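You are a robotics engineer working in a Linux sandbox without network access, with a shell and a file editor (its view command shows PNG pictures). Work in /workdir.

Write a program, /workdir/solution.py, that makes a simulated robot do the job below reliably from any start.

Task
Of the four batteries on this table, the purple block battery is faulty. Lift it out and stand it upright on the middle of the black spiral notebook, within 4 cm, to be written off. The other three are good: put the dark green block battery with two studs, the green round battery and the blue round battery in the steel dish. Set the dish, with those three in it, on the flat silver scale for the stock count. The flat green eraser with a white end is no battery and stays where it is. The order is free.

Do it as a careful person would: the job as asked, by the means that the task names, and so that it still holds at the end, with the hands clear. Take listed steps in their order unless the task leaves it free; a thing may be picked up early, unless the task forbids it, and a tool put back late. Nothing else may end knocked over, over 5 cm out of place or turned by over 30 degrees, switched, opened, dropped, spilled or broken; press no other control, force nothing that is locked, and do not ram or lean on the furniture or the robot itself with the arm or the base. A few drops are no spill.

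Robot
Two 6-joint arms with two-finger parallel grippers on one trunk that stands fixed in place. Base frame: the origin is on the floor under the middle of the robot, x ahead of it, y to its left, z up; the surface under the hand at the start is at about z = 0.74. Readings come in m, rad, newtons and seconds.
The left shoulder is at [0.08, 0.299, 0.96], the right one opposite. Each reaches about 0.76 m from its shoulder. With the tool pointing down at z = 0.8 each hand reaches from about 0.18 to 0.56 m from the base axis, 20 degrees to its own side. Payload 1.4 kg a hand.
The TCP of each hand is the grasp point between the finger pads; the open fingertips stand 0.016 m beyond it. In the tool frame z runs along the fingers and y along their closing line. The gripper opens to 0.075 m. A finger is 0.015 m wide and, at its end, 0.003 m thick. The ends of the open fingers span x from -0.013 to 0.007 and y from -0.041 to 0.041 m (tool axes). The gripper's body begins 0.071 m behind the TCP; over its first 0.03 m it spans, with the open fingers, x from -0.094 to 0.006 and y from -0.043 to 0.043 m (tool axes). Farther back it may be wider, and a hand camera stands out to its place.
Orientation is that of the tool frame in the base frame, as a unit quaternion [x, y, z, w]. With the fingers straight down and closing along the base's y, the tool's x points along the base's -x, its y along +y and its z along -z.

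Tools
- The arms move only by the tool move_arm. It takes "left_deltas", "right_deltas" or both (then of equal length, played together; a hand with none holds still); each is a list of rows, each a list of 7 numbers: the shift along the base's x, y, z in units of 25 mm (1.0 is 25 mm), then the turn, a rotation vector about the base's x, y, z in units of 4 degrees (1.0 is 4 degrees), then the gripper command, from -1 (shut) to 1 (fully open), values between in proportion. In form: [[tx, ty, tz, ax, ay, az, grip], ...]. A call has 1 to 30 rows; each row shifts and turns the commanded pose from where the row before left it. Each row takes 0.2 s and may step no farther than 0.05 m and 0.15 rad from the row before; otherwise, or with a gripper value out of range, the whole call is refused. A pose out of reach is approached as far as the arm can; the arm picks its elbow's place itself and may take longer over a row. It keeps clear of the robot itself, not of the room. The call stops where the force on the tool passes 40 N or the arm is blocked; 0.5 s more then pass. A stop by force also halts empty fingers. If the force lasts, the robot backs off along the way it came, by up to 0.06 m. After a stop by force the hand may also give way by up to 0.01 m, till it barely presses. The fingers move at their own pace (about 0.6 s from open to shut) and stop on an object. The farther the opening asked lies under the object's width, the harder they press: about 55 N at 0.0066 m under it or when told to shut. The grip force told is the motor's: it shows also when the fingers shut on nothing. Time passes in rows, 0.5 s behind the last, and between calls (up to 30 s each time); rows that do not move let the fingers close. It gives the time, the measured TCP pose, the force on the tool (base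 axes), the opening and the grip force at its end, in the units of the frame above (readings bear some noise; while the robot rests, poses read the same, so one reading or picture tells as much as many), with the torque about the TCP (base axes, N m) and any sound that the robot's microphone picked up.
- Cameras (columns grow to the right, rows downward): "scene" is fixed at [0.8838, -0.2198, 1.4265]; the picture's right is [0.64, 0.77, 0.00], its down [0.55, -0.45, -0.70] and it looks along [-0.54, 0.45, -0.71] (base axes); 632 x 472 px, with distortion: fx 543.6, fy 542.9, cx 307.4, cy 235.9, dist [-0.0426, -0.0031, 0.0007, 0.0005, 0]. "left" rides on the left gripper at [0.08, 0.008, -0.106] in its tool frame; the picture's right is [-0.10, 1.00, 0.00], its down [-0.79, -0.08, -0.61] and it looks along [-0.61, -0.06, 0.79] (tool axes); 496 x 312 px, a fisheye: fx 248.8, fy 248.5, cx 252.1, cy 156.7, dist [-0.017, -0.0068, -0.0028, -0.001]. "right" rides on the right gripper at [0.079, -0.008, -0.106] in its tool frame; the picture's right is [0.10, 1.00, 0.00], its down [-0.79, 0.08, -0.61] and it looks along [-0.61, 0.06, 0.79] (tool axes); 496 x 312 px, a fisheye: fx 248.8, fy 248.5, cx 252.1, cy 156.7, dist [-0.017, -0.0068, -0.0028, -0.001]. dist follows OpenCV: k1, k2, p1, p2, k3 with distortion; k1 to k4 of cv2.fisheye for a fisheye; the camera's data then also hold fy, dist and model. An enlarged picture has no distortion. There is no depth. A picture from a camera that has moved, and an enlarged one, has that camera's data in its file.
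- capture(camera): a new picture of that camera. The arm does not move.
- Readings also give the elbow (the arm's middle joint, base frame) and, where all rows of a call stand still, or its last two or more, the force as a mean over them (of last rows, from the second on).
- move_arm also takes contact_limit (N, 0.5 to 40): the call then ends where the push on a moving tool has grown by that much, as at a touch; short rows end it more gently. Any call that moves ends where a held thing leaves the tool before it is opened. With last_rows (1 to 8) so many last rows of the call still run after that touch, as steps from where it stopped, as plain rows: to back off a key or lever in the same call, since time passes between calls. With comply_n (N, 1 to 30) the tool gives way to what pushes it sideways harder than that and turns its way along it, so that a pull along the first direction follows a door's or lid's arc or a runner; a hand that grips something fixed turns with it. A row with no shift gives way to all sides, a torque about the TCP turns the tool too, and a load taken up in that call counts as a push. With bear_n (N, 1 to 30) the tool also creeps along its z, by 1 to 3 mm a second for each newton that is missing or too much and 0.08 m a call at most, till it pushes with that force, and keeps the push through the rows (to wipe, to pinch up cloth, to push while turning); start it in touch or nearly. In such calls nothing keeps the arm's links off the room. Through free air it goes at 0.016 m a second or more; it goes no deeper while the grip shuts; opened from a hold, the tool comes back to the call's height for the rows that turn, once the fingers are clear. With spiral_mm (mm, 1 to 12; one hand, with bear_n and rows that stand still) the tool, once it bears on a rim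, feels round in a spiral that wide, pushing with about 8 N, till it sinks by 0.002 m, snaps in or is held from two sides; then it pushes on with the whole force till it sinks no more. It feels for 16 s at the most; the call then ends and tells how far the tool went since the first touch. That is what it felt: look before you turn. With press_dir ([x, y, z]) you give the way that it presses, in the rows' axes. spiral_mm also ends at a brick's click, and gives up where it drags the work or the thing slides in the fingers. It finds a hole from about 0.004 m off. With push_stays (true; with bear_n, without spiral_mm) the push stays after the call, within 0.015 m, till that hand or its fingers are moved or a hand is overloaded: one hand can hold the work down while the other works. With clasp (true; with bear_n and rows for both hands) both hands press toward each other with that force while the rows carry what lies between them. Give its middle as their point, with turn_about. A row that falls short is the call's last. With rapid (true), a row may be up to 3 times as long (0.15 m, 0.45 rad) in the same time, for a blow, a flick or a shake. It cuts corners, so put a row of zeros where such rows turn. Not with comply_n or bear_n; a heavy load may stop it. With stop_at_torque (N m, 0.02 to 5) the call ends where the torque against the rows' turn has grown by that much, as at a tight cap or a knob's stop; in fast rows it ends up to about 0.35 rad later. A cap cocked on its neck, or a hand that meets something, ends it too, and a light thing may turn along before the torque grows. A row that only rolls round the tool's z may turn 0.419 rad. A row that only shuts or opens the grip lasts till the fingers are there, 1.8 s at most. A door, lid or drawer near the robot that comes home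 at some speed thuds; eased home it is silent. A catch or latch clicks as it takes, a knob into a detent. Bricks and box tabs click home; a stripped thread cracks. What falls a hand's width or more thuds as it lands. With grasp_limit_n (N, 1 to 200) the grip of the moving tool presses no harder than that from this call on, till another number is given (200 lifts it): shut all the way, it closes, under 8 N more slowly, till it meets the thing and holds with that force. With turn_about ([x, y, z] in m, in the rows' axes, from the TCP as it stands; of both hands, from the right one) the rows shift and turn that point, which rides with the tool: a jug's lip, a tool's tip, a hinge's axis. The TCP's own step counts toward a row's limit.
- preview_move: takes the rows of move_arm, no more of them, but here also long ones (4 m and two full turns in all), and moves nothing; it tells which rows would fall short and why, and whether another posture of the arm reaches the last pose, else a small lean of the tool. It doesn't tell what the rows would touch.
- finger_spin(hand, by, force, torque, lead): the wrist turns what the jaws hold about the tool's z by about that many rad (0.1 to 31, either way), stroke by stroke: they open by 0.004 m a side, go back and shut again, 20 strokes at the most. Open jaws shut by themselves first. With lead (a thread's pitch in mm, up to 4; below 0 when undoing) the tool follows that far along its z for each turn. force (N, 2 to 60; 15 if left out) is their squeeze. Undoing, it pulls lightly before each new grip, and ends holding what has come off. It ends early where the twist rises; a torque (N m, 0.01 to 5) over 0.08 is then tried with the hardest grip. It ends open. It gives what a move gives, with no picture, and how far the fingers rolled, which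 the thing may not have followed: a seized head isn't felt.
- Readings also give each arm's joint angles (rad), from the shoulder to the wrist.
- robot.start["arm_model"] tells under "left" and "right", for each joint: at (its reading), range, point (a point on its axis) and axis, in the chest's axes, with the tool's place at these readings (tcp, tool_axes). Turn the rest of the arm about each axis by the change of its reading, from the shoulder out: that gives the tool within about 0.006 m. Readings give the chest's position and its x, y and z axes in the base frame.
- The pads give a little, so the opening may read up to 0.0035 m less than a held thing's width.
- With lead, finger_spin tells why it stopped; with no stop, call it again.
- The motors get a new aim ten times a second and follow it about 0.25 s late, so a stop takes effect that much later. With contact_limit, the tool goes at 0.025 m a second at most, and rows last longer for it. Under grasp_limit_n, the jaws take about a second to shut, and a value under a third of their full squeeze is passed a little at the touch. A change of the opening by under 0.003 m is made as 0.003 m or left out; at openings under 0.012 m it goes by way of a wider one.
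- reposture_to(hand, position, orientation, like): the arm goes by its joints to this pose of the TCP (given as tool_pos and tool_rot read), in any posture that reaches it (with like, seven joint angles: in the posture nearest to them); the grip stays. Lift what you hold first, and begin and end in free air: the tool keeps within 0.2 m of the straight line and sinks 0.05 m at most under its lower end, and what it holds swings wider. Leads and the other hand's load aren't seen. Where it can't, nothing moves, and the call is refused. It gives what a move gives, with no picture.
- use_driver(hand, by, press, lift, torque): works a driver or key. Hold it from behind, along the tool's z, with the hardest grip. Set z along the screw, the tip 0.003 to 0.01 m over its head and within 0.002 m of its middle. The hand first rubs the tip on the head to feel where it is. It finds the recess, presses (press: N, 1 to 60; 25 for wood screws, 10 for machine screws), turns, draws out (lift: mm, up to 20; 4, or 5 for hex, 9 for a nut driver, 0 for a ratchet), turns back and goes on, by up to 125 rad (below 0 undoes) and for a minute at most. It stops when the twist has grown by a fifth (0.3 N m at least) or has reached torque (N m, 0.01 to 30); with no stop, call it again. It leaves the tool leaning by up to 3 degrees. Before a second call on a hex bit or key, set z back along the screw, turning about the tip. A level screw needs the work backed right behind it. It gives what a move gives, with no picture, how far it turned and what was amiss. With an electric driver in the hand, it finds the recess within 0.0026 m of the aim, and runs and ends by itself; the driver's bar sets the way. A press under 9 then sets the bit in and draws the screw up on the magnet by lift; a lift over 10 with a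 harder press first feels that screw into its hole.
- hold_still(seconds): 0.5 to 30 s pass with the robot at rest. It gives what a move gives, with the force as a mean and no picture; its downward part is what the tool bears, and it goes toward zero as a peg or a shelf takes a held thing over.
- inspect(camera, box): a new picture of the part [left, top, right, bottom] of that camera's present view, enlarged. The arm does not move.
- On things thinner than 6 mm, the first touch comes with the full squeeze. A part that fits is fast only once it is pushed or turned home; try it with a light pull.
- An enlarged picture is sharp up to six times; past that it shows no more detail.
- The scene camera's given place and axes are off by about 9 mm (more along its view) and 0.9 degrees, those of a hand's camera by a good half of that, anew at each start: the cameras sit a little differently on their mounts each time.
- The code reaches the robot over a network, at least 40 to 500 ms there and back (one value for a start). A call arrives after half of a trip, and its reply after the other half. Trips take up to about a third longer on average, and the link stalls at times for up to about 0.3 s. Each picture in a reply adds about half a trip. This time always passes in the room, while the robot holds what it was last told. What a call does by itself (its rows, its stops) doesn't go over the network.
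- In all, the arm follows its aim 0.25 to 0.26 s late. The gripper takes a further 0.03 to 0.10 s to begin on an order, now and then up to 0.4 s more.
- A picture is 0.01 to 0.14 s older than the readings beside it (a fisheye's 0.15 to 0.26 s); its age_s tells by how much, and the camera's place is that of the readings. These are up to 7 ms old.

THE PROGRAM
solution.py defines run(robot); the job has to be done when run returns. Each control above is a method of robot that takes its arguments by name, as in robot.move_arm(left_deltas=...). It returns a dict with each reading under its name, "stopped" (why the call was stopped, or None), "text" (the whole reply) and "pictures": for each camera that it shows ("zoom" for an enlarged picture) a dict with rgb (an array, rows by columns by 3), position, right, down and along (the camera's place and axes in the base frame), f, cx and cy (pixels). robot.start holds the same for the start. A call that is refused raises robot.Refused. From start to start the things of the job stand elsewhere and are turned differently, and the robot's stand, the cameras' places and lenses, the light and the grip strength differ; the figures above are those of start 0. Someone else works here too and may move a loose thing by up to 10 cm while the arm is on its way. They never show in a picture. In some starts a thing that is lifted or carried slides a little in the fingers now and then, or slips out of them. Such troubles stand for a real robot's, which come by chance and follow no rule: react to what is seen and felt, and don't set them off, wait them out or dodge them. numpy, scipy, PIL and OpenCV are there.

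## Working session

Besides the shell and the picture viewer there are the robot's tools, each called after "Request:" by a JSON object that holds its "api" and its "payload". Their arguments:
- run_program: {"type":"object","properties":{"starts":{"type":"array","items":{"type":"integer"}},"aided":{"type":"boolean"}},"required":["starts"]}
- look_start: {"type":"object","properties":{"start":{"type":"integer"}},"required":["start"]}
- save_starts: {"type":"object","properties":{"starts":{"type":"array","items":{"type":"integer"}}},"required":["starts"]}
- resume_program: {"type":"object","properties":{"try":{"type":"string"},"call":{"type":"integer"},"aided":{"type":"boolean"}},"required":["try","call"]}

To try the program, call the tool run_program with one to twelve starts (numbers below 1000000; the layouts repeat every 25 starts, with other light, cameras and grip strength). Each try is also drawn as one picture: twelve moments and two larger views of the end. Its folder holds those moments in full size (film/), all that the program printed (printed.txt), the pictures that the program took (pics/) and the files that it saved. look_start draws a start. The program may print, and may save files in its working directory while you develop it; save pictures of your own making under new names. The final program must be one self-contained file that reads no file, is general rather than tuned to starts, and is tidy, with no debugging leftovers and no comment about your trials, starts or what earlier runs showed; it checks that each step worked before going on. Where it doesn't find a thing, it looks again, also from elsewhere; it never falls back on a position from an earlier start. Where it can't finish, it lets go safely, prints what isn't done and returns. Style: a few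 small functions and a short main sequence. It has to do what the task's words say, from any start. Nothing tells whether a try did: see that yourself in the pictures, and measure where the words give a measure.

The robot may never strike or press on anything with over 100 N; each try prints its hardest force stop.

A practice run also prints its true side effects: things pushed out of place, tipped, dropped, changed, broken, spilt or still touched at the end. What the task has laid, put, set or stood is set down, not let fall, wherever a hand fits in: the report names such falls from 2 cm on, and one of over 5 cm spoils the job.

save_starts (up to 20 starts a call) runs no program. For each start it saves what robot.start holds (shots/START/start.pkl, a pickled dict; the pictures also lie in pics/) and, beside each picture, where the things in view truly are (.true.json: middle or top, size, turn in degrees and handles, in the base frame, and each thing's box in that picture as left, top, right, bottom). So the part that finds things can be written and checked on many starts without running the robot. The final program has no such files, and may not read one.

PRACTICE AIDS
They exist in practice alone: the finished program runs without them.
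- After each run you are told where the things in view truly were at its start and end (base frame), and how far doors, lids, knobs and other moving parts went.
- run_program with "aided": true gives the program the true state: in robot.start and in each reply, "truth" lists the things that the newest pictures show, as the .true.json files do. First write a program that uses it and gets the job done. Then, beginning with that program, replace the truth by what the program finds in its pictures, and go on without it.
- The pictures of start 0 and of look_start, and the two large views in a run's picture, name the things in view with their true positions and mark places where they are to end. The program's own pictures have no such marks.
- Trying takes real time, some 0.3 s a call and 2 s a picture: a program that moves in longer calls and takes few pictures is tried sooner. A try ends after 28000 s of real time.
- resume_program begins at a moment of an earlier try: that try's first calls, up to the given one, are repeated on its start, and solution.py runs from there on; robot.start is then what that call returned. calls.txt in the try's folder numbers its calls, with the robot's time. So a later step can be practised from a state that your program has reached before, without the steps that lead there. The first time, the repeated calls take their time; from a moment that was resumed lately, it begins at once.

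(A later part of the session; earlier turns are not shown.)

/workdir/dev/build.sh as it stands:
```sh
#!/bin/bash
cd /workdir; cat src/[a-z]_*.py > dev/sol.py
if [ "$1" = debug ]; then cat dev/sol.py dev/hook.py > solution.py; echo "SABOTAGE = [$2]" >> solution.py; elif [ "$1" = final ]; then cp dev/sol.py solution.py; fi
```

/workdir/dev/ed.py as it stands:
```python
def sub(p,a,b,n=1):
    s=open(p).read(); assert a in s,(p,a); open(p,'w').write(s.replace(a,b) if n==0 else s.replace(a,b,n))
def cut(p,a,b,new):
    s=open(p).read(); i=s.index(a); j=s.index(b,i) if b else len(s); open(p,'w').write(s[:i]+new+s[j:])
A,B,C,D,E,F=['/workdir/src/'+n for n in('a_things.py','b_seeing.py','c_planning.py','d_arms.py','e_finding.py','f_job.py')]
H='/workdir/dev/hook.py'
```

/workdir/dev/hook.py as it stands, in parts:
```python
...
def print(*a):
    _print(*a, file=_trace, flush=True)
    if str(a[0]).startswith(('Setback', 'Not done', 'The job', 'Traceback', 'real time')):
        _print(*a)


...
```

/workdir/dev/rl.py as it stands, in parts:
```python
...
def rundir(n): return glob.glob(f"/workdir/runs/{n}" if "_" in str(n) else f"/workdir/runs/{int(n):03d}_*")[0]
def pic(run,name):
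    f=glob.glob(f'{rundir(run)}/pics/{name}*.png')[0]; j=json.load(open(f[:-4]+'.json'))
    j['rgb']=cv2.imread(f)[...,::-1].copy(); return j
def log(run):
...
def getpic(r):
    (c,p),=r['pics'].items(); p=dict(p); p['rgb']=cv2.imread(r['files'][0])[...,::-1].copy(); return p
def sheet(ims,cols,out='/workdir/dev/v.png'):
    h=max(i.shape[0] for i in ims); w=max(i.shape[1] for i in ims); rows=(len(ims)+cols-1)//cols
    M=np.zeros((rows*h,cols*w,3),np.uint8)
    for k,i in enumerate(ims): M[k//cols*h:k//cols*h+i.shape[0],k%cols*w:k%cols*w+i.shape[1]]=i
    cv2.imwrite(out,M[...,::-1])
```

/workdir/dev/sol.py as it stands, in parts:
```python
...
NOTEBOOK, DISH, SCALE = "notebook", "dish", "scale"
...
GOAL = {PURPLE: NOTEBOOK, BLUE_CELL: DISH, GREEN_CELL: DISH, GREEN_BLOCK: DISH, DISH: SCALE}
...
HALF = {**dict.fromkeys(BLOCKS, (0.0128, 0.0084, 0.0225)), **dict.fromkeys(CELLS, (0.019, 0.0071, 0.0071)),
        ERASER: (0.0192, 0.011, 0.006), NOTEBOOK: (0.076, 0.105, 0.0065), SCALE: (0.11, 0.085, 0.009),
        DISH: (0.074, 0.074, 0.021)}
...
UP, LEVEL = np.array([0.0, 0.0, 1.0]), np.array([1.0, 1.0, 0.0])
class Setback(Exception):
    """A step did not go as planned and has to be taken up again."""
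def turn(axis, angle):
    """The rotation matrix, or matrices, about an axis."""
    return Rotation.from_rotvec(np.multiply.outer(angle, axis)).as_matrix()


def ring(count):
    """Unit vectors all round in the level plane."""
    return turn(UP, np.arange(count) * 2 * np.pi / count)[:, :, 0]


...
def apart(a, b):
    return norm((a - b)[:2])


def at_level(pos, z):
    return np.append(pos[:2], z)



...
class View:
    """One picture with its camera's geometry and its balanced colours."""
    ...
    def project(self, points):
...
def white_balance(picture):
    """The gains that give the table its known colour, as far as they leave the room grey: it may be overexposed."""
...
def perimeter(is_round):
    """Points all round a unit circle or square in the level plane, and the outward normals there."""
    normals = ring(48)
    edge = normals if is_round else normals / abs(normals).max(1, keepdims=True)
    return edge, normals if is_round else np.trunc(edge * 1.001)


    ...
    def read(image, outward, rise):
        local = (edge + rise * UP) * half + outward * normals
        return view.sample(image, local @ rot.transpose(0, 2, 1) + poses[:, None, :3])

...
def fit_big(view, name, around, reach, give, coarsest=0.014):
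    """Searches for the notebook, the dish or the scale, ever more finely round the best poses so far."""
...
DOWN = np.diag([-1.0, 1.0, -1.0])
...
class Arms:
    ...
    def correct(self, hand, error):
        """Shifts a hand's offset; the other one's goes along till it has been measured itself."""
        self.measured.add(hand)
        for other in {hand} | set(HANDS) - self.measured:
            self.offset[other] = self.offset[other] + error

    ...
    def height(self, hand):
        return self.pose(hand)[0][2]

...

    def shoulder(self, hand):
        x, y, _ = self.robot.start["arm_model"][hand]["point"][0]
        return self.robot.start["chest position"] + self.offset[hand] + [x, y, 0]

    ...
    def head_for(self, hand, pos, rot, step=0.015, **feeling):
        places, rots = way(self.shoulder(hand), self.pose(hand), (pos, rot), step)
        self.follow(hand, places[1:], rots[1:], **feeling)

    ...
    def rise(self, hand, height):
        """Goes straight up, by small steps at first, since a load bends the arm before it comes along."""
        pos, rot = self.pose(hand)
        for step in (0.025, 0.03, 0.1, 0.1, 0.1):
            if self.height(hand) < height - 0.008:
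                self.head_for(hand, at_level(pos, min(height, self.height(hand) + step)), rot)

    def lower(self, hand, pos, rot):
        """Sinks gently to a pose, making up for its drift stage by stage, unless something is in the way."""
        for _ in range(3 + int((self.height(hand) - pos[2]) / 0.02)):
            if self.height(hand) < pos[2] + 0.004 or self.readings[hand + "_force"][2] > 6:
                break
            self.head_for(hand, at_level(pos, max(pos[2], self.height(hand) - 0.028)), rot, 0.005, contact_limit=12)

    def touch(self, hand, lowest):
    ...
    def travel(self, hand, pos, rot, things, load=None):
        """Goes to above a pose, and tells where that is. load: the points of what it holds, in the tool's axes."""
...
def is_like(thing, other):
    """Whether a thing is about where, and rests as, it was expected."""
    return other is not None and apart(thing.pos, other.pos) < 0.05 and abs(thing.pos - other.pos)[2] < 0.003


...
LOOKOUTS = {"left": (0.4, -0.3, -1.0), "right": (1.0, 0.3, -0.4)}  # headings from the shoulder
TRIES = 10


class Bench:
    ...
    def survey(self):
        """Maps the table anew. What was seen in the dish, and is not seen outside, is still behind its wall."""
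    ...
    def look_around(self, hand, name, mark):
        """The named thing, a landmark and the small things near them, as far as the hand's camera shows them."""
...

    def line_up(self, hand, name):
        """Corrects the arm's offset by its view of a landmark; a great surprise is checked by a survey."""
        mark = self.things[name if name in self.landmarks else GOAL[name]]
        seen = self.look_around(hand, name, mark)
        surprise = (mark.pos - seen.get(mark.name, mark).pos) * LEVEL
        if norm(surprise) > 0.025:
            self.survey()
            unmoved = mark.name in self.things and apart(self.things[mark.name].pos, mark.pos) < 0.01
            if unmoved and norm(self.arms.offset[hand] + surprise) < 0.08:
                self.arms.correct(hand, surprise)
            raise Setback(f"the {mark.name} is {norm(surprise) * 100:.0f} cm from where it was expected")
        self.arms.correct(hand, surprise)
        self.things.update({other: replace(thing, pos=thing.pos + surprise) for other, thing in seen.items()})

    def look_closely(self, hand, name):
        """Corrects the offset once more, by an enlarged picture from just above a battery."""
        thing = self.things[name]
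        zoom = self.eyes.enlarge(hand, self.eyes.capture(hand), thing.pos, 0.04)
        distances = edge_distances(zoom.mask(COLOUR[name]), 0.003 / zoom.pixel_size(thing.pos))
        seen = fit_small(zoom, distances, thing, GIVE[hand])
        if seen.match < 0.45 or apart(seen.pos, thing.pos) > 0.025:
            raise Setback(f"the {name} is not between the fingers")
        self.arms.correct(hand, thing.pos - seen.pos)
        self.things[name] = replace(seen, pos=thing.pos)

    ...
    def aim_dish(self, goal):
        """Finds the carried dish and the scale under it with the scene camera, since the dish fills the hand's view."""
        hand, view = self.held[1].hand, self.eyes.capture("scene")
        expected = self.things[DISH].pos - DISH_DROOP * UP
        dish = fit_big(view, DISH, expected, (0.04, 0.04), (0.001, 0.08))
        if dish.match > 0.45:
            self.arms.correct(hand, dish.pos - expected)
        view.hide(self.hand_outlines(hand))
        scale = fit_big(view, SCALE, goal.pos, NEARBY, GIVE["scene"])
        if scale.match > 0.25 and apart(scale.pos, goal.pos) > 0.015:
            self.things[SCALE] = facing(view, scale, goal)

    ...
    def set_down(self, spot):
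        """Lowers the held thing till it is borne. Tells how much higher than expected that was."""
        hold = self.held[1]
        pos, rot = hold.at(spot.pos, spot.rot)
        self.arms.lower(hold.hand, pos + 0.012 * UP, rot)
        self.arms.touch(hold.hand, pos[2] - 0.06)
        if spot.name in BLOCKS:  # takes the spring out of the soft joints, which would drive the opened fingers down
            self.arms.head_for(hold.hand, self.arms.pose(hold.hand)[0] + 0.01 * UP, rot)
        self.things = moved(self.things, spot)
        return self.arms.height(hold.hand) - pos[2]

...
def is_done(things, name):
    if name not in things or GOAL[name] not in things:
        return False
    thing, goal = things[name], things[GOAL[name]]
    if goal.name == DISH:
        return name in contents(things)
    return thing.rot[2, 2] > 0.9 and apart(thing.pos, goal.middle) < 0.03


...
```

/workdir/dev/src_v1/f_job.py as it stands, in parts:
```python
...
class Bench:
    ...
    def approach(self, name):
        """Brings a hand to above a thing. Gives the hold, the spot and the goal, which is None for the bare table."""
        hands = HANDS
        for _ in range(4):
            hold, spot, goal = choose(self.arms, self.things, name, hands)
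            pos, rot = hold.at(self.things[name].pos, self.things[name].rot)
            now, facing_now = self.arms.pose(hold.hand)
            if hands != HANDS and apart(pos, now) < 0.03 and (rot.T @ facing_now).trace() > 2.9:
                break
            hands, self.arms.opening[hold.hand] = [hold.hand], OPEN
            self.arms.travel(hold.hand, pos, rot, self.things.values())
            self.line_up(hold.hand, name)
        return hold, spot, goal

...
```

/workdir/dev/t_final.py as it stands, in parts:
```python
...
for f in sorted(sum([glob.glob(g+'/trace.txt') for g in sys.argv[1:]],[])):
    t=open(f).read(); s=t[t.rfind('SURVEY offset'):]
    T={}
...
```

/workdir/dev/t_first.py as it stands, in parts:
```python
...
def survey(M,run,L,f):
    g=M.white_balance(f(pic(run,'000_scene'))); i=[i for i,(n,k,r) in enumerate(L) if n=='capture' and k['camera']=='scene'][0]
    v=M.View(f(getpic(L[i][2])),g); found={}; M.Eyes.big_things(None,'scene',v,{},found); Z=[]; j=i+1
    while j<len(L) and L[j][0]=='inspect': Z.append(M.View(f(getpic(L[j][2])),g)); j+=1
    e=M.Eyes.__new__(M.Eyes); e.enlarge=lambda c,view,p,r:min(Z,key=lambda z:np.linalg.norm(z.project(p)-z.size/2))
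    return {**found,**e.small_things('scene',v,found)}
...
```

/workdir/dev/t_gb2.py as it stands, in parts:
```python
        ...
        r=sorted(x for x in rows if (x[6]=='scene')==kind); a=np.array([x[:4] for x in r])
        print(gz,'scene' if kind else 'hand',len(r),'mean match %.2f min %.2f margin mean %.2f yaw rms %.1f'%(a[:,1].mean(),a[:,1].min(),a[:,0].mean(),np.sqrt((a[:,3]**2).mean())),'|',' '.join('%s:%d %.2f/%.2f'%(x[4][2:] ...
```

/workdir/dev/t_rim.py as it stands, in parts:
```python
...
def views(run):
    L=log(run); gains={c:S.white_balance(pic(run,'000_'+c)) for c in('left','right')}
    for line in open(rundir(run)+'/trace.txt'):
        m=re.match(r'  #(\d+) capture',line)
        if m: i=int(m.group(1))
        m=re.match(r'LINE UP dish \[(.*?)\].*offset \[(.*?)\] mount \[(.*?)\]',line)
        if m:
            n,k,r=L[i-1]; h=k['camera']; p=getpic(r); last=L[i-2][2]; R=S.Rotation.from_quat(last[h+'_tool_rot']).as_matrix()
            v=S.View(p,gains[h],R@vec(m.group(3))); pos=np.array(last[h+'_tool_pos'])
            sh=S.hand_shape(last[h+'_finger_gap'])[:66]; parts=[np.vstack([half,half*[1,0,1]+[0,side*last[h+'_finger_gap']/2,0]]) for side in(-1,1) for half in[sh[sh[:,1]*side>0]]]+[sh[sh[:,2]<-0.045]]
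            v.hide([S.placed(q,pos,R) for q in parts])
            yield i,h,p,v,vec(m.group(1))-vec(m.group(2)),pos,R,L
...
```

```bash
cd /workdir; cat dev/rl.py; cat dev/t_rim3.py | head -50; ls runs/018_start321/pics | tail -8; for r in 016_start270 016_start254 015_start227 015_start238; do echo $r; grep -E "^(LINE UP dish|AIM scale|SET DOWN|GRIPPED dish)" runs/$r/trace.txt | tail -5 | cut -c1-250; tail -12 runs/$r/trace.txt | grep -E "dish|scale"; done
```

```text
"""Helpers to look at a logged run."""
import sys,glob,json,pickle,numpy as np,cv2
import sol as S
np.set_printoptions(precision=4,suppress=True,linewidth=200)
def rundir(n): return glob.glob(f"/workdir/runs/{n}" if "_" in str(n) else f"/workdir/runs/{int(n):03d}_*")[0]
def pic(run,name):
    f=glob.glob(f'{rundir(run)}/pics/{name}*.png')[0]; j=json.load(open(f[:-4]+'.json'))
    j['rgb']=cv2.imread(f)[...,::-1].copy(); return j
def log(run):
    L=pickle.load(open(rundir(run)+'/log.pkl','rb')); files=sorted(f for f in glob.glob(rundir(run)+'/pics/*.png') if '/000_' not in f); k=0; out=[]
    for name,kw,r,pics in L:
        r=dict(r)
        if pics:
            r['files']=[]
            for c in pics: r['files'].append(files[k]); k+=1
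            r['pics']=pics
        out.append((name,kw,r))
    return out
def getpic(r):
    (c,p),=r['pics'].items(); p=dict(p); p['rgb']=cv2.imread(r['files'][0])[...,::-1].copy(); return p
def sheet(ims,cols,out='/workdir/dev/v.png'):
    h=max(i.shape[0] for i in ims); w=max(i.shape[1] for i in ims); rows=(len(ims)+cols-1)//cols
    M=np.zeros((rows*h,cols*w,3),np.uint8)
    for k,i in enumerate(ims): M[k//cols*h:k//cols*h+i.shape[0],k%cols*w:k%cols*w+i.shape[1]]=i
    cv2.imwrite(out,M[...,::-1])
"""refind in hand views against the reference fits, from several wrong guesses."""
from t_rim import *
from multiprocessing import Pool
ref=pickle.load(open('rim_ref.pkl','rb'))
OFF=[(0,0),(.012,-.01),(-.03,.02),(.07,.06),(-.02,-.09)]
def job(run):
    out=[]
    for i,h,p,v,c,pos,R,L in views(run):
        if (run,i) not in ref: continue
        fs=[S.refind(v,h,S.Thing(S.DISH,c+[*o,0],np.eye(3))) for o in OFF]
        out.append((run,i,[[S.apart(f.pos,ref[run,i][0][:3]),f.match] for f in fs]))
    return out
if __name__=='__main__':
    runs=sorted({r for r,i in ref}); res=[x for y in Pool(2).map(job,runs) for x in y]
    a=np.array([r[2] for r in res])
    for j,k in enumerate(OFF):
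        print(k,(np.percentile(a[:,j,0],[50,75,90,95,100])*1e3).round(1),np.percentile(a[:,j,1],[0,5,50]).round(2),[(r[0][-3:],r[1],round(r[2][j][0]*1e3),round(r[2][j][1],2)) for r in res if r[2][j][0]>.005])
272_scene.json
272_scene.png
273_zoom.json
273_zoom.png
274_zoom.json
274_zoom.png
275_zoom.json
275_zoom.png
016_start270
LINE UP dish [0.5164 0.0086 0.761 ] yaw 0 m 0.67 offset [-0.0186 -0.0321  0.    ] mount [-0.0054 -0.0044 -0.004 ]
LINE UP dish [0.5164 0.0086 0.761 ] yaw 0 m 0.69 offset [-0.0147 -0.0337  0.    ] mount [-0.0054 -0.0044 -0.004 ]
GRIPPED dish err [0.004  0.0078 0.0058]
AIM scale [ 0.5166 -0.2031  0.749 ] yaw 1 m 0.42 was [ 0.5166 -0.2031  0.749 ] -> dish [ 0.5346 -0.2029  0.779 ] yaw -30 m 1.00 offset [-0.0094 -0.0308  0.    ] held at [ 0.5326 -0.2028  0.8359]
SET DOWN miss 0.0151 xy [ 0.0024 -0.0005  0.0151]
      scale [ 0.5158 -0.2023  0.749 ] yaw 0 m 0.39
      dish [ 0.5054 -0.2072  0.779 ] yaw 0 m 0.40
016_start254
LINE UP dish [ 0.6058 -0.086   0.761 ] yaw 0 m 0.70 offset [0.0069 0.0386 0.    ] mount [-0.0022 -0.0004  0.0006]
LINE UP dish [ 0.6058 -0.086   0.761 ] yaw 0 m 0.73 offset [0.0066 0.0412 0.    ] mount [-0.0022 -0.0004  0.0006]
GRIPPED dish err [0.0059 0.0019 0.0017]
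AIM scale [ 0.5381 -0.3059  0.749 ] yaw -0 m 0.43 was [ 0.5382 -0.2907  0.749 ] -> dish [ 0.5561 -0.306   0.779 ] yaw -15 m 1.00 offset [-0.001   0.0468  0.    ] held at [ 0.5552 -0.291   0.8358]
SET DOWN miss 0.0061 xy [ 0.0067 -0.      0.0061]
      scale [ 0.5379 -0.2927  0.749 ] yaw -0 m 0.35
      dish [ 0.5685 -0.3137  0.779 ] yaw 0 m 0.59
015_start227
LINE UP dish [ 0.5245 -0.0032  0.761 ] yaw 0 m 0.75 offset [ 0.0061 -0.032   0.    ] mount [-0.0007  0.0051  0.0039]
LINE UP dish [ 0.5245 -0.0032  0.761 ] yaw 0 m 0.70 offset [ 0.0051 -0.0336  0.    ] mount [-0.0007  0.0051  0.0039]
GRIPPED dish err [0.0067 0.0011 0.0026]
AIM scale [ 0.5069 -0.2759  0.749 ] yaw 1 m 0.68 was [ 0.5069 -0.2759  0.749 ] -> dish [ 0.5249 -0.2755  0.779 ] yaw -30 m 1.00 offset [ 0.0051 -0.0336  0.    ] held at [ 0.5261 -0.2753  0.838 ]
SET DOWN miss 0.0055 xy [0.0045 0.0014 0.0055]
      scale [ 0.5077 -0.2744  0.749 ] yaw 2 m 0.47
      dish [ 0.5148 -0.2564  0.779 ] yaw 0 m 0.58
015_start238
LINE UP dish [0.441  0.1557 0.761 ] yaw 0 m 0.81 offset [-0.0054 -0.0005  0.    ] mount [-0.0025  0.0061 -0.0001]
LINE UP dish [0.441  0.1557 0.761 ] yaw 0 m 0.78 offset [-0.0073 -0.0022  0.    ] mount [-0.0025  0.0061 -0.0001]
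GRIPPED dish err [-0.0035 -0.0036  0.0022]
AIM scale [ 0.4616 -0.0343  0.749 ] yaw -0 m 0.60 was [ 0.4616 -0.0343  0.749 ] -> dish [ 0.4796 -0.0344  0.779 ] yaw 45 m 1.00 offset [-0.012  0.001  0.   ] held at [ 0.4795 -0.0345  0.8297]
SET DOWN miss 0.0020 xy [ 0.0065 -0.0062  0.002 ]
      scale [ 0.4616 -0.0318  0.749 ] yaw -1 m 0.51
      dish [ 0.4922 -0.042   0.779 ] yaw 0 m 0.76
```

```bash
cd /workdir/dev; cat > t_aimd.py <<'EOF'
"""aim_dish's correction against the one that the last survey implies."""
from rl import *
import re
def vec(s): return np.array(s.split(),float)
def cases():
    for f in sorted(glob.glob('/workdir/runs/01[4-9]_start*/trace.txt')+glob.glob('/workdir/runs/02*_start*/trace.txt')):
        t=open(f).read(); k=t.rfind('AIM scale')
        if k<0 or 'Setback' in t[k:]: continue
        run=f.split('/')[-2]
        m=re.match(r'AIM scale \[([^\]]*)\] yaw (\S+).*was \[([^\]]*)\] -> dish \[([^\]]*)\].*offset \[([^\]]*)\] held at \[([^\]]*)\]',t[k:])
        off0=vec(re.findall(r'LINE UP dish.*offset \[([^\]]*)\]',t[:k])[-1])
        call=int(re.findall(r"#(\d+) capture",t[:k])[-1])
        sd=re.search(r'SET DOWN miss (\S+) xy \[([^\]]*)\]',t[k:])
        s=t[t.index('SURVEY offset',k):]
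        dish=vec(re.search(r'^      dish \[([^\]]*)\]',s,re.M)[1]); sc=vec(re.search(r'^      scale \[([^\]]*)\]',s,re.M)[1])
        used=vec(m[5])-off0; err=dish-vec(m[4])-vec(sd[2])
        yield dict(run=run,call=call,expected=vec(m[6])-S.DISH_DROOP*S.UP,used=used[:2],true=(used+err)[:2],miss=float(sd[1]),scale=vec(m[1]),was=vec(m[3]),yaw=float(m[2]),sc=sc,off0=off0)
def view_of(c):
    g=S.white_balance(pic(c['run'],'000_scene')); return S.View(getpic(log(c['run'])[c['call']-1][2]),g)
if __name__=='__main__':
    C=list(cases())
    print('none',np.percentile([np.linalg.norm(c['true']) for c in C],[50,90,95,100]))
    print('used',np.percentile([np.linalg.norm(c['true']-c['used']) for c in C],[50,90,95,100]))
    ims=[]
    for c in C:
        e=np.linalg.norm(c['true']-c['used'])
        if e>.011 or np.linalg.norm((c['scale']-c['was'])[:2])>.005:
            v=view_of(c); d=S.fit_big(v,S.DISH,c['expected'],(.04,.04),(.001,.08))
            print(c['run'],'used',c['used'],'true',c['true'],'miss',c['miss'],'match %.2f'%d.match,'scale moved',(c['scale']-c['was'])[:2],'really',(c['sc']-c['was'])[:2])
            im=cv2.resize(v.picture['rgb'],None,fx=2,fy=2,interpolation=cv2.INTER_CUBIC)
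            for p,col in((d.pos,(255,0,0)),(c['expected']+np.append(c['true'],0),(0,255,0))):
                for q in v.project(p+S.ring(48)*.074+.021*S.UP): cv2.circle(im,tuple((q*2+.5).astype(int)),1,col,-1)
            x,y=np.clip((v.project(d.pos)*2).astype(int),160,np.array(im.shape[1::-1])-160); ims.append(im[y-160:y+160,x-160:x+160].copy()); cv2.putText(ims[-1],c['run'],(3,15),0,.5,(0,0,255))
    sheet(ims,4)
EOF
python3 t_aimd.py
```

```text
none [0.0087 0.0202 0.0235 0.0437]
used [0.004  0.0085 0.0152 0.0318]
015_start227 used [0. 0.] true [-0.0146  0.0177] miss 0.0055 match 0.37 scale moved [0. 0.] really [0.0008 0.0015]
015_start245 used [-0.0075  0.0514] true [-0.0161  0.0406] miss 0.0146 match 0.64 scale moved [0. 0.] really [ 0.     -0.0018]
016_start252 used [0.0005 0.0085] true [-0.0079 -0.0004] miss 0.0126 match 0.78 scale moved [0. 0.] really [ 0.0001 -0.001 ]
016_start270 used [0.0053 0.0029] true [-0.0263 -0.0009] miss 0.0151 match 0.73 scale moved [0. 0.] really [-0.0008  0.0008]
018_start321 used [0.0038 0.0228] true [ 0.0066 -0.0062] miss 0.0185 match 0.74 scale moved [0. 0.] really [-0.0002 -0.0032]
```

View /workdir/dev/v.png

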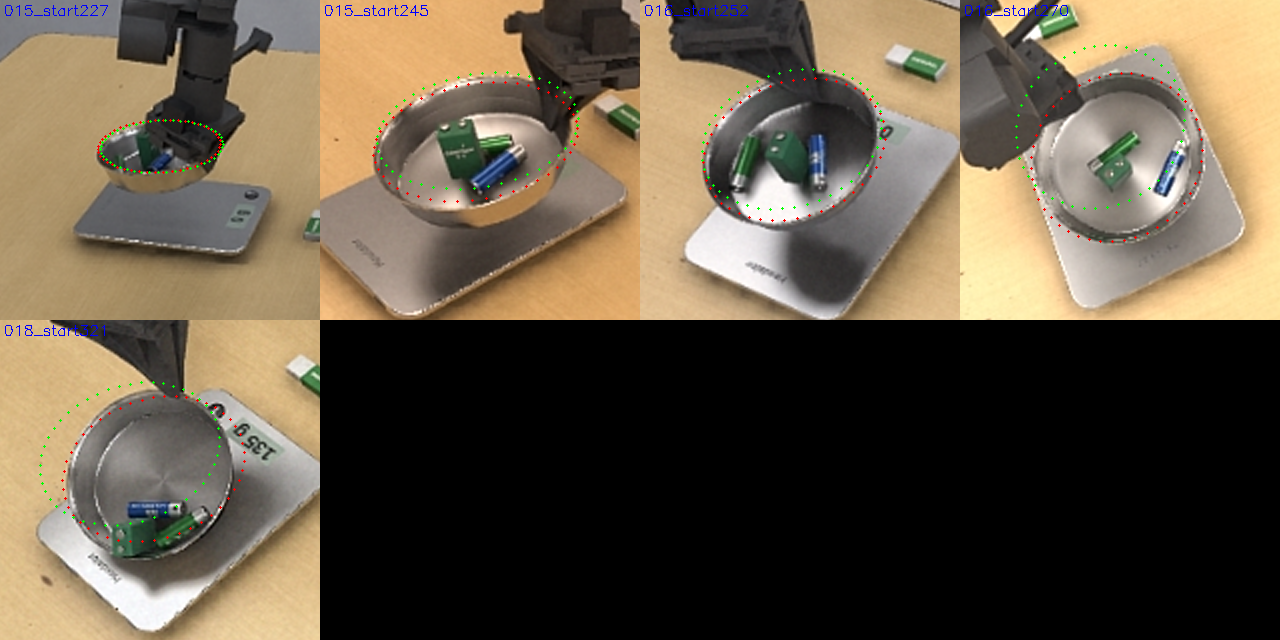

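```bash
cd /workdir/dev; cat > t_fin2.py <<'EOF'
from rl import *
import re
ims=[]
for run in sys.argv[1:]:
    t=open(rundir(run)+'/trace.txt').read(); k=t.rfind('SURVEY offset'); s=t[k:]
    call=int(re.findall(r"#(\d+) capture \{'camera': 'scene'",t[:k])[-1])
    v=S.View(getpic(log(run)[call-1][2]),S.white_balance(pic(run,'000_scene')))
    im=cv2.resize(v.picture['rgb'],None,fx=2,fy=2,interpolation=cv2.INTER_CUBIC)
    for n in('scale','dish'):
        m=re.search(r'^      %s \[([^\]]*)\] yaw (\S+)'%n,s,re.M); p=np.array(m[1].split(),float); R=S.turn(S.UP,np.radians(float(m[2])))
        for q in v.project(p+((S.perimeter(n=='dish')[0]+S.UP)*S.HALF[n])@R.T): cv2.circle(im,tuple((q*2+.5).astype(int)),1,(255,0,0),-1)
    x,y=np.clip((v.project(p)*2).astype(int),160,np.array(im.shape[1::-1])-160); ims.append(im[y-160:y+160,x-160:x+160].copy()); cv2.putText(ims[-1],run,(3,15),0,.5,(0,0,255))
sheet(ims,4)
EOF
python3 t_fin2.py 016_start270 016_start254 015_start227 018_start321
```

```text
(no output)
```

View /workdir/dev/v.png

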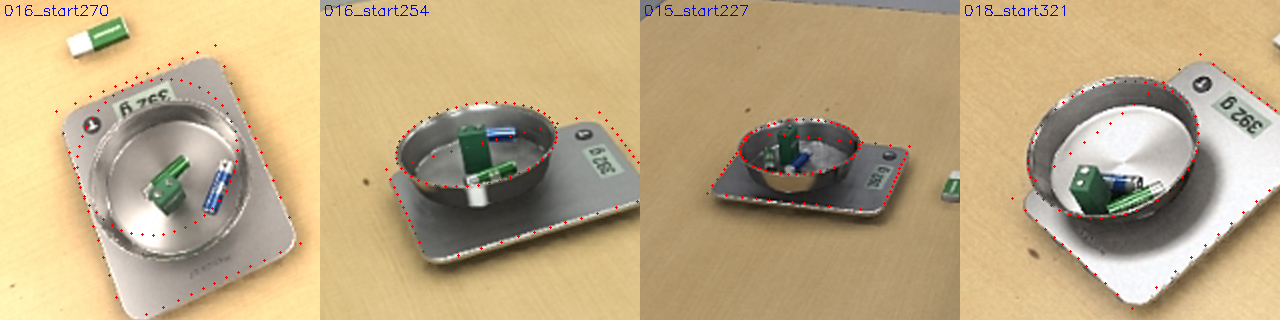

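```bash
cd /workdir/dev; cp -r ../src src_v3; python3 - <<'EOF'
from ed import *
cut(F,'    def line_up(','    def look_closely','''    def line_up(self, hand, name):
        """Corrects the arm's offset by its view of a landmark. A survey tells whether a great surprise is a move."""
        arms, mark = self.arms, self.things[name if name in self.landmarks else GOAL[name]]
        seen = self.look_around(hand, name, mark)
        surprise = (mark.pos - seen.get(mark.name, mark).pos) * LEVEL
        pose, opening, great = arms.pose(hand), arms.opening[hand], norm(surprise) > 0.025
        if great:
            self.survey()
            unmoved = mark.name in self.things and apart(self.things[mark.name].pos, mark.pos) < 0.01
            if not unmoved or norm(arms.offset[hand] + surprise) > 0.08:
                raise Setback(f"the {mark.name} is {norm(surprise) * 100:.0f} cm from where it was expected")
        arms.correct(hand, surprise)
        self.things.update({other: replace(thing, pos=thing.pos + surprise) for other, thing in seen.items()})
        if great:  # the offset holds for this posture, so the hand goes back to it
            arms.opening[hand] = opening
            arms.travel(hand, *pose, self.things.values())

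''')
sub(D,'''    def shoulder(self''','''    def elbow_bend(self, hand):
        """The straighter the arm, the more its joints' friction reads as a force on the tool."""
        return self.readings[hand + "_joint angles"][3]

    def shoulder(self''')
sub(D,'''            if self.height(hand) < height - 0.008:
''','''            if self.height(hand) < height - 0.008:
                pos = pos + 0.02 * (self.shoulder(hand) - pos) * (self.elbow_bend(hand) < 0.6)
''')
sub(D,'''            self.head_for(hand, at_level(pos, max(pos[2], self.height(hand) - 0.028)), rot, 0.005, contact_limit=12)
''','''            stage = at_level(pos, max(pos[2], self.height(hand) - 0.028))
            self.head_for(hand, stage, rot, 0.005, contact_limit=12 if self.elbow_bend(hand) > 1.1 else 25)
''')
sub(F,'''            self.arms.head_for(hold.hand, self.arms.pose(hold.hand)[0] + 0.01 * UP, rot)
''','''            now, facing_now = self.arms.pose(hold.hand)
            self.arms.head_for(hold.hand, now + 0.01 * UP, facing_now)
''')
sub(F,"apart(scale.pos, goal.pos) > 0.015","apart(scale.pos, goal.pos) > 0.02")
sub(F,"apart(thing.pos, goal.middle) < 0.03\n","apart(thing.pos, goal.middle) < NEAR_ENOUGH[goal.name]\n")
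sub(F,"TRIES = 10\n","NEAR_ENOUGH = {NOTEBOOK: 0.03, SCALE: 0.022}  # how far from the middle a load may stand\nTRIES = 10\n")
EOF
bash build.sh debug ""; awk 'length>120' sol.py; cat t_end2.py; python3 t_end2.py 016_start270:$(grep -o "#[0-9]* capture {'camera': 'scene'" ../runs/016_start270/trace.txt | tail -1 | tr -dc 0-9)
```

```text
from rl import *
ims=[]
for a in sys.argv[1:]:
    run,i=a.split(':'); i=int(i)-1; L=log(run); g=S.white_balance(pic(run,'000_scene')); p=getpic(L[i][2]); v=S.View(p,g); found={}; S.Eyes.big_things(None,'scene',v,{},found); d=found[S.DISH]; print(d.pos,d.match,found[S.SCALE].pos)
    im=cv2.resize(p['rgb'],None,fx=4,fy=4,interpolation=cv2.INTER_CUBIC)
    for u in v.project((S.ring(60)+S.UP)*S.HALF[S.DISH]+d.pos): cv2.circle(im,tuple(((u+.5)*4).astype(int).tolist()),2,(255,0,0),-1)
    u=(v.project(d.pos)*4).astype(int); ims.append(im[max(u[1]-220,0):u[1]+220,max(u[0]-280,0):u[0]+280].copy())
sheet(ims,2)
[ 0.5285 -0.2064  0.779 ] 0.5766851215211486 [ 0.5192 -0.2032  0.749 ]
```

Request:
{"api": "run_program", "payload": {"starts": [317,312,321,302,337,342,331,344,340,341,349,345]}}

```text
start 317: the program ran to its end; ended at 510 s after 291 calls; force stops 0; side effects: none; picture: runs/019_start317/film.png
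truly, at the start (base frame, m): purple nine volt battery middle [0.362, -0.076, 0.764], turned 1.0 degrees; notebook middle [0.428, 0.223, 0.746], turned -43.0 degrees; green nine volt battery middle [0.256, -0.124, 0.764], turned -155.0 degrees; steel parts dish middle [0.578, -0.09, 0.761], turned -156.0 degrees; aa battery middle [0.357, 0.002, 0.747], turned -131.0 degrees; aa battery middle [0.223, -0.227, 0.747], turned -32.0 degrees; bench scale pan top [0.498, -0.289, 0.758], turned -90.0 degrees; eraser middle [0.3, -0.309, 0.746], turned -90.0 degrees; bench scale tare button middle [0.394, -0.344, 0.759], slid to -0.0 (shut 0.0, open 0.002); bench scale middle [0.48, -0.289, 0.749], turned -90.0 degrees
truly, at the end (base frame, m): purple nine volt battery middle [0.427, 0.22, 0.777], turned -17.0 degrees; notebook middle [0.428, 0.223, 0.746], turned -43.0 degrees; green nine volt battery middle [0.496, -0.298, 0.796], turned -65.0 degrees; steel parts dish middle [0.493, -0.287, 0.779], turned 179.0 degrees; aa battery middle [0.492, -0.269, 0.779], turned -156.0 degrees; aa battery middle [0.539, -0.3, 0.779], turned 74.0 degrees; bench scale pan top [0.498, -0.289, 0.758], turned -90.0 degrees; eraser middle [0.3, -0.309, 0.746], turned -90.0 degrees; bench scale tare button middle [0.394, -0.344, 0.759], slid to -0.0 (shut 0.0, open 0.002)
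truly, parts that move: bench scale tare button slides from 0 (shut) to 2 (open) mm: -0 at the start, -0 to -0 on the way, -0 at the end; far swivel chair seat turns from 0 (shut) to 360 (open) degrees: 0 at the start, 0 to 0 on the way, 0 at the end
The job is done.
real time 639 s, cpu 58 s

start 312: the program ran to its end; ended at 398 s after 220 calls; force stops 0; side effects: none; picture: runs/019_start312/film.png
truly, at the start (base frame, m): purple nine volt battery middle [0.368, 0.071, 0.764], turned 126.0 degrees; notebook middle [0.46, 0.262, 0.746], turned 64.0 degrees; green nine volt battery middle [0.384, -0.099, 0.764], turned -74.0 degrees; steel parts dish middle [0.659, 0.029, 0.761], turned -26.0 degrees; aa battery middle [0.445, 0.058, 0.747], turned -90.0 degrees; aa battery middle [0.326, -0.173, 0.747], turned -164.0 degrees; bench scale pan top [0.598, -0.246, 0.758], turned -90.0 degrees; eraser middle [0.4, -0.266, 0.746], turned -90.0 degrees; bench scale tare button middle [0.494, -0.301, 0.759], slid to -0.0 (shut 0.0, open 0.002); bench scale middle [0.58, -0.246, 0.749], turned -90.0 degrees
truly, at the end (base frame, m): purple nine volt battery middle [0.463, 0.266, 0.777], turned 90.0 degrees; notebook middle [0.46, 0.262, 0.746], turned 64.0 degrees; green nine volt battery middle [0.618, -0.247, 0.796], turned -33.0 degrees; steel parts dish middle [0.606, -0.243, 0.779], turned -26.0 degrees; aa battery middle [0.583, -0.273, 0.779], turned 135.0 degrees; aa battery middle [0.598, -0.213, 0.779], turned -149.0 degrees; bench scale pan top [0.598, -0.246, 0.758], turned -90.0 degrees
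truly, parts that move: bench scale tare button slides from 0 (shut) to 2 (open) mm: -0 at the start, -0 to -0 on the way, -0 at the end; far swivel chair seat turns from 0 (shut) to 360 (open) degrees: 0 at the start, 0 to 0 on the way, 0 at the end
The job is done.
real time 553 s, cpu 96 s

start 321: the program ran to its end; ended at 389 s after 229 calls; force stops 0; side effects: none; picture: runs/019_start321/film.png
truly, at the start (base frame, m): purple nine volt battery middle [0.333, -0.034, 0.764], turned 119.0 degrees; notebook middle [0.384, 0.202, 0.746], turned -115.0 degrees; green nine volt battery middle [0.349, -0.136, 0.764], turned 22.0 degrees; steel parts dish middle [0.528, -0.095, 0.761], turned -25.0 degrees; aa battery middle [0.272, 0.015, 0.747], turned 145.0 degrees; aa battery middle [0.29, -0.226, 0.747], turned 51.0 degrees; bench scale pan top [0.498, -0.299, 0.758], turned -90.0 degrees; eraser middle [0.3, -0.319, 0.746], turned -90.0 degrees; bench scale tare button middle [0.394, -0.354, 0.759], slid to -0.0 (shut 0.0, open 0.002); bench scale middle [0.48, -0.299, 0.749], turned -90.0 degrees
truly, at the end (base frame, m): purple nine volt battery middle [0.385, 0.208, 0.777], turned -164.0 degrees; notebook middle [0.384, 0.202, 0.746], turned -115.0 degrees; green nine volt battery middle [0.514, -0.315, 0.796], turned 35.0 degrees; steel parts dish middle [0.501, -0.299, 0.779], turned -56.0 degrees; aa battery middle [0.518, -0.251, 0.779], turned -19.0 degrees; aa battery middle [0.508, -0.279, 0.779], turned -63.0 degrees; bench scale pan top [0.498, -0.299, 0.758], turned -90.0 degrees; eraser middle [0.3, -0.319, 0.746], turned -90.0 degrees
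truly, parts that move: bench scale tare button slides from 0 (shut) to 2 (open) mm: -0 at the start, -0 to -0 on the way, -0 at the end
The job is done.
real time 505 s, cpu 38 s

start 302: the program ran to its end; ended at 444 s after 235 calls; force stops 0; side effects: none; picture: runs/019_start302/film.png
truly, at the start (base frame, m): purple nine volt battery middle [0.371, -0.044, 0.764], turned 93.0 degrees; notebook middle [0.443, 0.302, 0.746], turned 125.0 degrees; green nine volt battery middle [0.365, -0.103, 0.764], turned -16.0 degrees; steel parts dish middle [0.514, -0.058, 0.761], turned 68.0 degrees; aa battery middle [0.366, 0.007, 0.747], turned -137.0 degrees; aa battery middle [0.277, -0.121, 0.747], turned -79.0 degrees; bench scale pan top [0.518, -0.26, 0.758], turned -90.0 degrees; eraser middle [0.32, -0.28, 0.746], turned -90.0 degrees; bench scale tare button middle [0.414, -0.315, 0.759], slid to -0.0 (shut 0.0, open 0.002); bench scale middle [0.5, -0.26, 0.749], turned -90.0 degrees
truly, at the end (base frame, m): purple nine volt battery middle [0.444, 0.306, 0.777], turned 172.0 degrees; notebook middle [0.443, 0.302, 0.746], turned 125.0 degrees; green nine volt battery middle [0.56, -0.28, 0.788], turned -47.0 degrees; steel parts dish middle [0.522, -0.276, 0.779], turned 30.0 degrees; aa battery middle [0.562, -0.247, 0.779], turned 123.0 degrees; aa battery middle [0.497, -0.261, 0.779], turned 83.0 degrees; bench scale pan top [0.518, -0.26, 0.758], turned -90.0 degrees; eraser middle [0.32, -0.28, 0.746], turned -90.0 degrees
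truly, parts that move: bench scale tare button slides from 0 (shut) to 2 (open) mm: -0 at the start, -0 to -0 on the way, -0 at the end
The job is done.
real time 551 s, cpu 46 s

start 337: the program ran to its end; ended at 388 s after 227 calls; force stops 0; side effects: none; picture: runs/019_start337/film.png
truly, at the start (base frame, m): purple nine volt battery middle [0.368, 0.071, 0.764], turned 126.0 degrees; notebook middle [0.46, 0.262, 0.746], turned 64.0 degrees; green nine volt battery middle [0.384, -0.099, 0.764], turned -74.0 degrees; steel parts dish middle [0.659, 0.029, 0.761], turned -26.0 degrees; aa battery middle [0.445, 0.058, 0.747], turned -90.0 degrees; aa battery middle [0.326, -0.173, 0.747], turned -164.0 degrees; bench scale pan top [0.598, -0.246, 0.758], turned -90.0 degrees; eraser middle [0.4, -0.266, 0.746], turned -90.0 degrees; bench scale tare button middle [0.494, -0.301, 0.759], slid to -0.0 (shut 0.0, open 0.002); bench scale middle [0.58, -0.246, 0.749], turned -90.0 degrees
truly, at the end (base frame, m): purple nine volt battery middle [0.467, 0.269, 0.777], turned 89.0 degrees; notebook middle [0.46, 0.262, 0.746], turned 64.0 degrees; green nine volt battery middle [0.613, -0.242, 0.796], turned -84.0 degrees; steel parts dish middle [0.606, -0.246, 0.779], turned -82.0 degrees; aa battery middle [0.573, -0.228, 0.779], turned -119.0 degrees; aa battery middle [0.605, -0.289, 0.779], turned 166.0 degrees; bench scale pan top [0.598, -0.246, 0.758], turned -90.0 degrees
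truly, parts that move: bench scale tare button slides from 0 (shut) to 2 (open) mm: -0 at the start, -0 to -0 on the way, -0 at the end; far swivel chair seat turns from 0 (shut) to 360 (open) degrees: 0 at the start, 0 to 0 on the way, 0 at the end
The job is done.
real time 544 s, cpu 81 s

start 342: the program ran to its end; ended at 599 s after 342 calls; force stops 0; side effects: none; picture: runs/019_start342/film.png
truly, at the start (base frame, m): purple nine volt battery middle [0.362, -0.076, 0.764], turned 1.0 degrees; notebook middle [0.428, 0.223, 0.746], turned -43.0 degrees; green nine volt battery middle [0.256, -0.124, 0.764], turned -155.0 degrees; steel parts dish middle [0.578, -0.09, 0.761], turned -156.0 degrees; aa battery middle [0.357, 0.002, 0.747], turned -131.0 degrees; aa battery middle [0.223, -0.227, 0.747], turned -32.0 degrees; bench scale pan top [0.498, -0.289, 0.758], turned -90.0 degrees; eraser middle [0.3, -0.309, 0.746], turned -90.0 degrees; bench scale tare button middle [0.394, -0.344, 0.759], slid to -0.0 (shut 0.0, open 0.002); bench scale middle [0.48, -0.289, 0.749], turned -90.0 degrees
truly, at the end (base frame, m): purple nine volt battery middle [0.43, 0.22, 0.777], turned -17.0 degrees; notebook middle [0.428, 0.223, 0.746], turned -43.0 degrees; green nine volt battery middle [0.503, -0.294, 0.796], turned 31.0 degrees; steel parts dish middle [0.493, -0.293, 0.779], turned 178.0 degrees; aa battery middle [0.491, -0.277, 0.779], turned -155.0 degrees; aa battery middle [0.505, -0.318, 0.779], turned 172.0 degrees; bench scale pan top [0.498, -0.289, 0.758], turned -90.0 degrees; eraser middle [0.3, -0.309, 0.746], turned -90.0 degrees; bench scale tare button middle [0.394, -0.344, 0.759], slid to -0.0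 (shut 0.0, open 0.002)
truly, parts that move: bench scale tare button slides from 0 (shut) to 2 (open) mm: -0 at the start, -0 to -0 on the way, -0 at the end
The job is done.
real time 698 s, cpu 68 s

start 331: the program ran to its end; ended at 495 s after 265 calls; force stops 0; side effects: none; picture: runs/019_start331/film.png
truly, at the start (base frame, m): purple nine volt battery middle [0.428, 0.082, 0.764], turned 165.0 degrees; notebook middle [0.446, 0.323, 0.746], turned 66.0 degrees; green nine volt battery middle [0.253, 0.038, 0.764], turned -126.0 degrees; steel parts dish middle [0.581, 0.059, 0.761], turned 123.0 degrees; aa battery middle [0.388, 0.154, 0.747], turned 145.0 degrees; aa battery middle [0.248, -0.095, 0.747], turned 159.0 degrees; bench scale pan top [0.498, -0.156, 0.758], turned -90.0 degrees; eraser middle [0.3, -0.176, 0.746], turned -90.0 degrees; bench scale tare button middle [0.394, -0.211, 0.759], slid to -0.0 (shut 0.0, open 0.002); bench scale middle [0.48, -0.156, 0.749], turned -90.0 degrees
truly, at the end (base frame, m): purple nine volt battery middle [0.452, 0.325, 0.777], turned -88.0 degrees; notebook middle [0.446, 0.323, 0.746], turned 66.0 degrees; green nine volt battery middle [0.517, -0.161, 0.796], turned -35.0 degrees; steel parts dish middle [0.492, -0.159, 0.779], turned 83.0 degrees; aa battery middle [0.49, -0.177, 0.779], turned 108.0 degrees; aa battery middle [0.476, -0.118, 0.779], turned 4.0 degrees; bench scale pan top [0.498, -0.156, 0.758], turned -90.0 degrees
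truly, parts that move: bench scale tare button slides from 0 (shut) to 2 (open) mm: -0 at the start, -0 to -0 on the way, -0 at the end; far swivel chair seat turns from 0 (shut) to 360 (open) degrees: 0 at the start, 0 to 0 on the way, 0 at the end
The job is done.
real time 575 s, cpu 52 s

start 344: the program ran to its end; ended at 546 s after 270 calls; force stops 0; side effects: none; picture: runs/019_start344/film.png
truly, at the start (base frame, m): purple nine volt battery middle [0.269, 0.004, 0.764], turned 131.0 degrees; notebook middle [0.352, 0.318, 0.746], turned 133.0 degrees; green nine volt battery middle [0.287, -0.1, 0.764], turned 135.0 degrees; steel parts dish middle [0.553, -0.01, 0.761], turned -110.0 degrees; aa battery middle [0.255, 0.064, 0.747], turned -59.0 degrees; aa battery middle [0.23, -0.104, 0.747], turned 111.0 degrees; bench scale pan top [0.461, -0.21, 0.758], turned -90.0 degrees; eraser middle [0.263, -0.23, 0.746], turned -90.0 degrees; bench scale tare button middle [0.357, -0.265, 0.759], slid to -0.0 (shut 0.0, open 0.002); bench scale middle [0.443, -0.21, 0.749], turned -90.0 degrees
truly, at the end (base frame, m): purple nine volt battery middle [0.357, 0.317, 0.777], turned -105.0 degrees; notebook middle [0.352, 0.318, 0.746], turned 133.0 degrees; green nine volt battery middle [0.474, -0.211, 0.796], turned 178.0 degrees; steel parts dish middle [0.461, -0.212, 0.779], turned -142.0 degrees; aa battery middle [0.456, -0.226, 0.779], turned 152.0 degrees; aa battery middle [0.463, -0.162, 0.779], turned 178.0 degrees; bench scale pan top [0.461, -0.21, 0.758], turned -90.0 degrees
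truly, parts that move: bench scale tare button slides from 0 (shut) to 2 (open) mm: -0 at the start, -0 to -0 on the way, -0 at the end; far swivel chair seat turns from 0 (shut) to 360 (open) degrees: 0 at the start, 0 to 0 on the way, 0 at the end
The job is done.
real time 626 s, cpu 43 s

start 340: the program ran to its end; ended at 342 s after 222 calls; force stops 0; side effects: none; picture: runs/019_start340/film.png
truly, at the start (base frame, m): purple nine volt battery middle [0.283, -0.022, 0.764], turned 60.0 degrees; notebook middle [0.372, 0.21, 0.746], turned 87.0 degrees; green nine volt battery middle [0.254, -0.148, 0.764], turned 147.0 degrees; steel parts dish middle [0.5, -0.02, 0.761], turned 93.0 degrees; aa battery middle [0.283, 0.047, 0.747], turned -115.0 degrees; aa battery middle [0.23, -0.088, 0.747], turned 14.0 degrees; bench scale pan top [0.498, -0.254, 0.758], turned -90.0 degrees; eraser middle [0.3, -0.274, 0.746], turned -90.0 degrees; bench scale tare button middle [0.394, -0.309, 0.759], slid to -0.0 (shut 0.0, open 0.002); bench scale middle [0.48, -0.254, 0.749], turned -90.0 degrees
truly, at the end (base frame, m): purple nine volt battery middle [0.365, 0.21, 0.777], turned -137.0 degrees; notebook middle [0.372, 0.21, 0.746], turned 87.0 degrees; green nine volt battery middle [0.484, -0.263, 0.796], turned -52.0 degrees; steel parts dish middle [0.503, -0.245, 0.779], turned 86.0 degrees; aa battery middle [0.539, -0.211, 0.779], turned -47.0 degrees; aa battery middle [0.541, -0.237, 0.779], turned 132.0 degrees; bench scale pan top [0.498, -0.254, 0.758], turned -90.0 degrees; eraser middle [0.3, -0.274, 0.746], turned -90.0 degrees
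truly, parts that move: bench scale tare button slides from 0 (shut) to 2 (open) mm: -0 at the start, -0 to -0 on the way, -0 at the end
The job is done.
real time 455 s, cpu 38 s

start 341: the program ran to its end; ended at 351 s after 235 calls; force stops 0; side effects: none; picture: runs/019_start341/film.png
truly, at the start (base frame, m): purple nine volt battery middle [0.269, -0.078, 0.764], turned -7.0 degrees; notebook middle [0.389, 0.17, 0.746], turned 147.0 degrees; green nine volt battery middle [0.238, -0.17, 0.764], turned 58.0 degrees; steel parts dish middle [0.401, -0.066, 0.761], turned -75.0 degrees; aa battery middle [0.224, 0.037, 0.747], turned -37.0 degrees; aa battery middle [0.258, -0.239, 0.747], turned 107.0 degrees; bench scale pan top [0.415, -0.26, 0.758], turned -90.0 degrees; bench scale tare button middle [0.311, -0.315, 0.759], slid to -0.0 (shut 0.0, open 0.002); eraser middle [0.217, -0.28, 0.746], turned -90.0 degrees; bench scale middle [0.397, -0.26, 0.749], turned -90.0 degrees
truly, at the end (base frame, m): purple nine volt battery middle [0.378, 0.173, 0.777], turned -13.0 degrees; notebook middle [0.389, 0.17, 0.746], turned 147.0 degrees; green nine volt battery middle [0.419, -0.262, 0.796], turned -22.0 degrees; steel parts dish middle [0.408, -0.263, 0.779], turned -129.0 degrees; aa battery middle [0.429, -0.228, 0.779], turned 157.0 degrees; aa battery middle [0.41, -0.278, 0.779], turned 156.0 degrees; bench scale pan top [0.415, -0.26, 0.758], turned -90.0 degrees; eraser middle [0.217, -0.28, 0.746], turned -90.0 degrees; bench scale tare button middle [0.311, -0.315, 0.759], slid to -0.0 (shut 0.0, open 0.002)
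truly, parts that move: bench scale tare button slides from 0 (shut) to 2 (open) mm: -0 at the start, -0 to -0 on the way, -0 at the end
The job is done.
real time 471 s, cpu 39 s

start 349: the program ran to its end; ended at 441 s after 258 calls; force stops 0; side effects: none; picture: runs/019_start349/film.png
truly, at the start (base frame, m): purple nine volt battery middle [0.403, 0.002, 0.764], turned 58.0 degrees; notebook middle [0.498, 0.275, 0.746], turned 89.0 degrees; green nine volt battery middle [0.383, -0.2, 0.764], turned -5.0 degrees; steel parts dish middle [0.569, -0.037, 0.761], turned 9.0 degrees; aa battery middle [0.278, -0.032, 0.747], turned -9.0 degrees; aa battery middle [0.297, -0.16, 0.747], turned 145.0 degrees; bench scale pan top [0.548, -0.29, 0.758], turned -90.0 degrees; eraser middle [0.35, -0.31, 0.746], turned -90.0 degrees; bench scale tare button middle [0.444, -0.345, 0.759], slid to -0.0 (shut 0.0, open 0.002); bench scale middle [0.53, -0.29, 0.749], turned -90.0 degrees
truly, at the end (base frame, m): purple nine volt battery middle [0.501, 0.275, 0.777], turned -88.0 degrees; notebook middle [0.498, 0.275, 0.746], turned 89.0 degrees; green nine volt battery middle [0.56, -0.286, 0.796], turned 0.0 degrees; steel parts dish middle [0.552, -0.294, 0.779], turned 1.0 degrees; aa battery middle [0.534, -0.285, 0.779], turned -92.0 degrees; aa battery middle [0.549, -0.342, 0.779], turned -178.0 degrees; bench scale pan top [0.548, -0.29, 0.758], turned -90.0 degrees; eraser middle [0.35, -0.31, 0.746], turned -90.0 degrees
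truly, parts that move: bench scale tare button slides from 0 (shut) to 2 (open) mm: -0 at the start, -0 to -0 on the way, -0 at the end
The job is done.
real time 558 s, cpu 53 s

start 345: the program ran to its end; ended at 414 s after 221 calls; force stops 0; side effects: none; picture: runs/019_start345/film.png
truly, at the start (base frame, m): purple nine volt battery middle [0.318, 0.116, 0.764], turned 20.0 degrees; notebook middle [0.465, 0.266, 0.746], turned 91.0 degrees; green nine volt battery middle [0.309, -0.065, 0.764], turned 138.0 degrees; steel parts dish middle [0.528, 0.03, 0.761], turned 45.0 degrees; aa battery middle [0.292, 0.047, 0.747], turned 81.0 degrees; aa battery middle [0.345, -0.118, 0.747], turned -24.0 degrees; bench scale pan top [0.548, -0.183, 0.758], turned -90.0 degrees; eraser middle [0.35, -0.203, 0.746], turned -90.0 degrees; bench scale tare button middle [0.444, -0.238, 0.759], slid to -0.0 (shut 0.0, open 0.002); bench scale middle [0.53, -0.183, 0.749], turned -90.0 degrees
truly, at the end (base frame, m): purple nine volt battery middle [0.464, 0.266, 0.777], turned -87.0 degrees; notebook middle [0.465, 0.266, 0.746], turned 91.0 degrees; green nine volt battery middle [0.595, -0.186, 0.796], turned 100.0 degrees; steel parts dish middle [0.546, -0.195, 0.779], turned 9.0 degrees; aa battery middle [0.574, -0.196, 0.779], turned 99.0 degrees; aa battery middle [0.562, -0.151, 0.779], turned -26.0 degrees; bench scale pan top [0.548, -0.183, 0.758], turned -90.0 degrees
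truly, parts that move: bench scale tare button slides from 0 (shut) to 2 (open) mm: -0 at the start, -0 to -0 on the way, -0 at the end
The job is done.
real time 497 s, cpu 38 s
```

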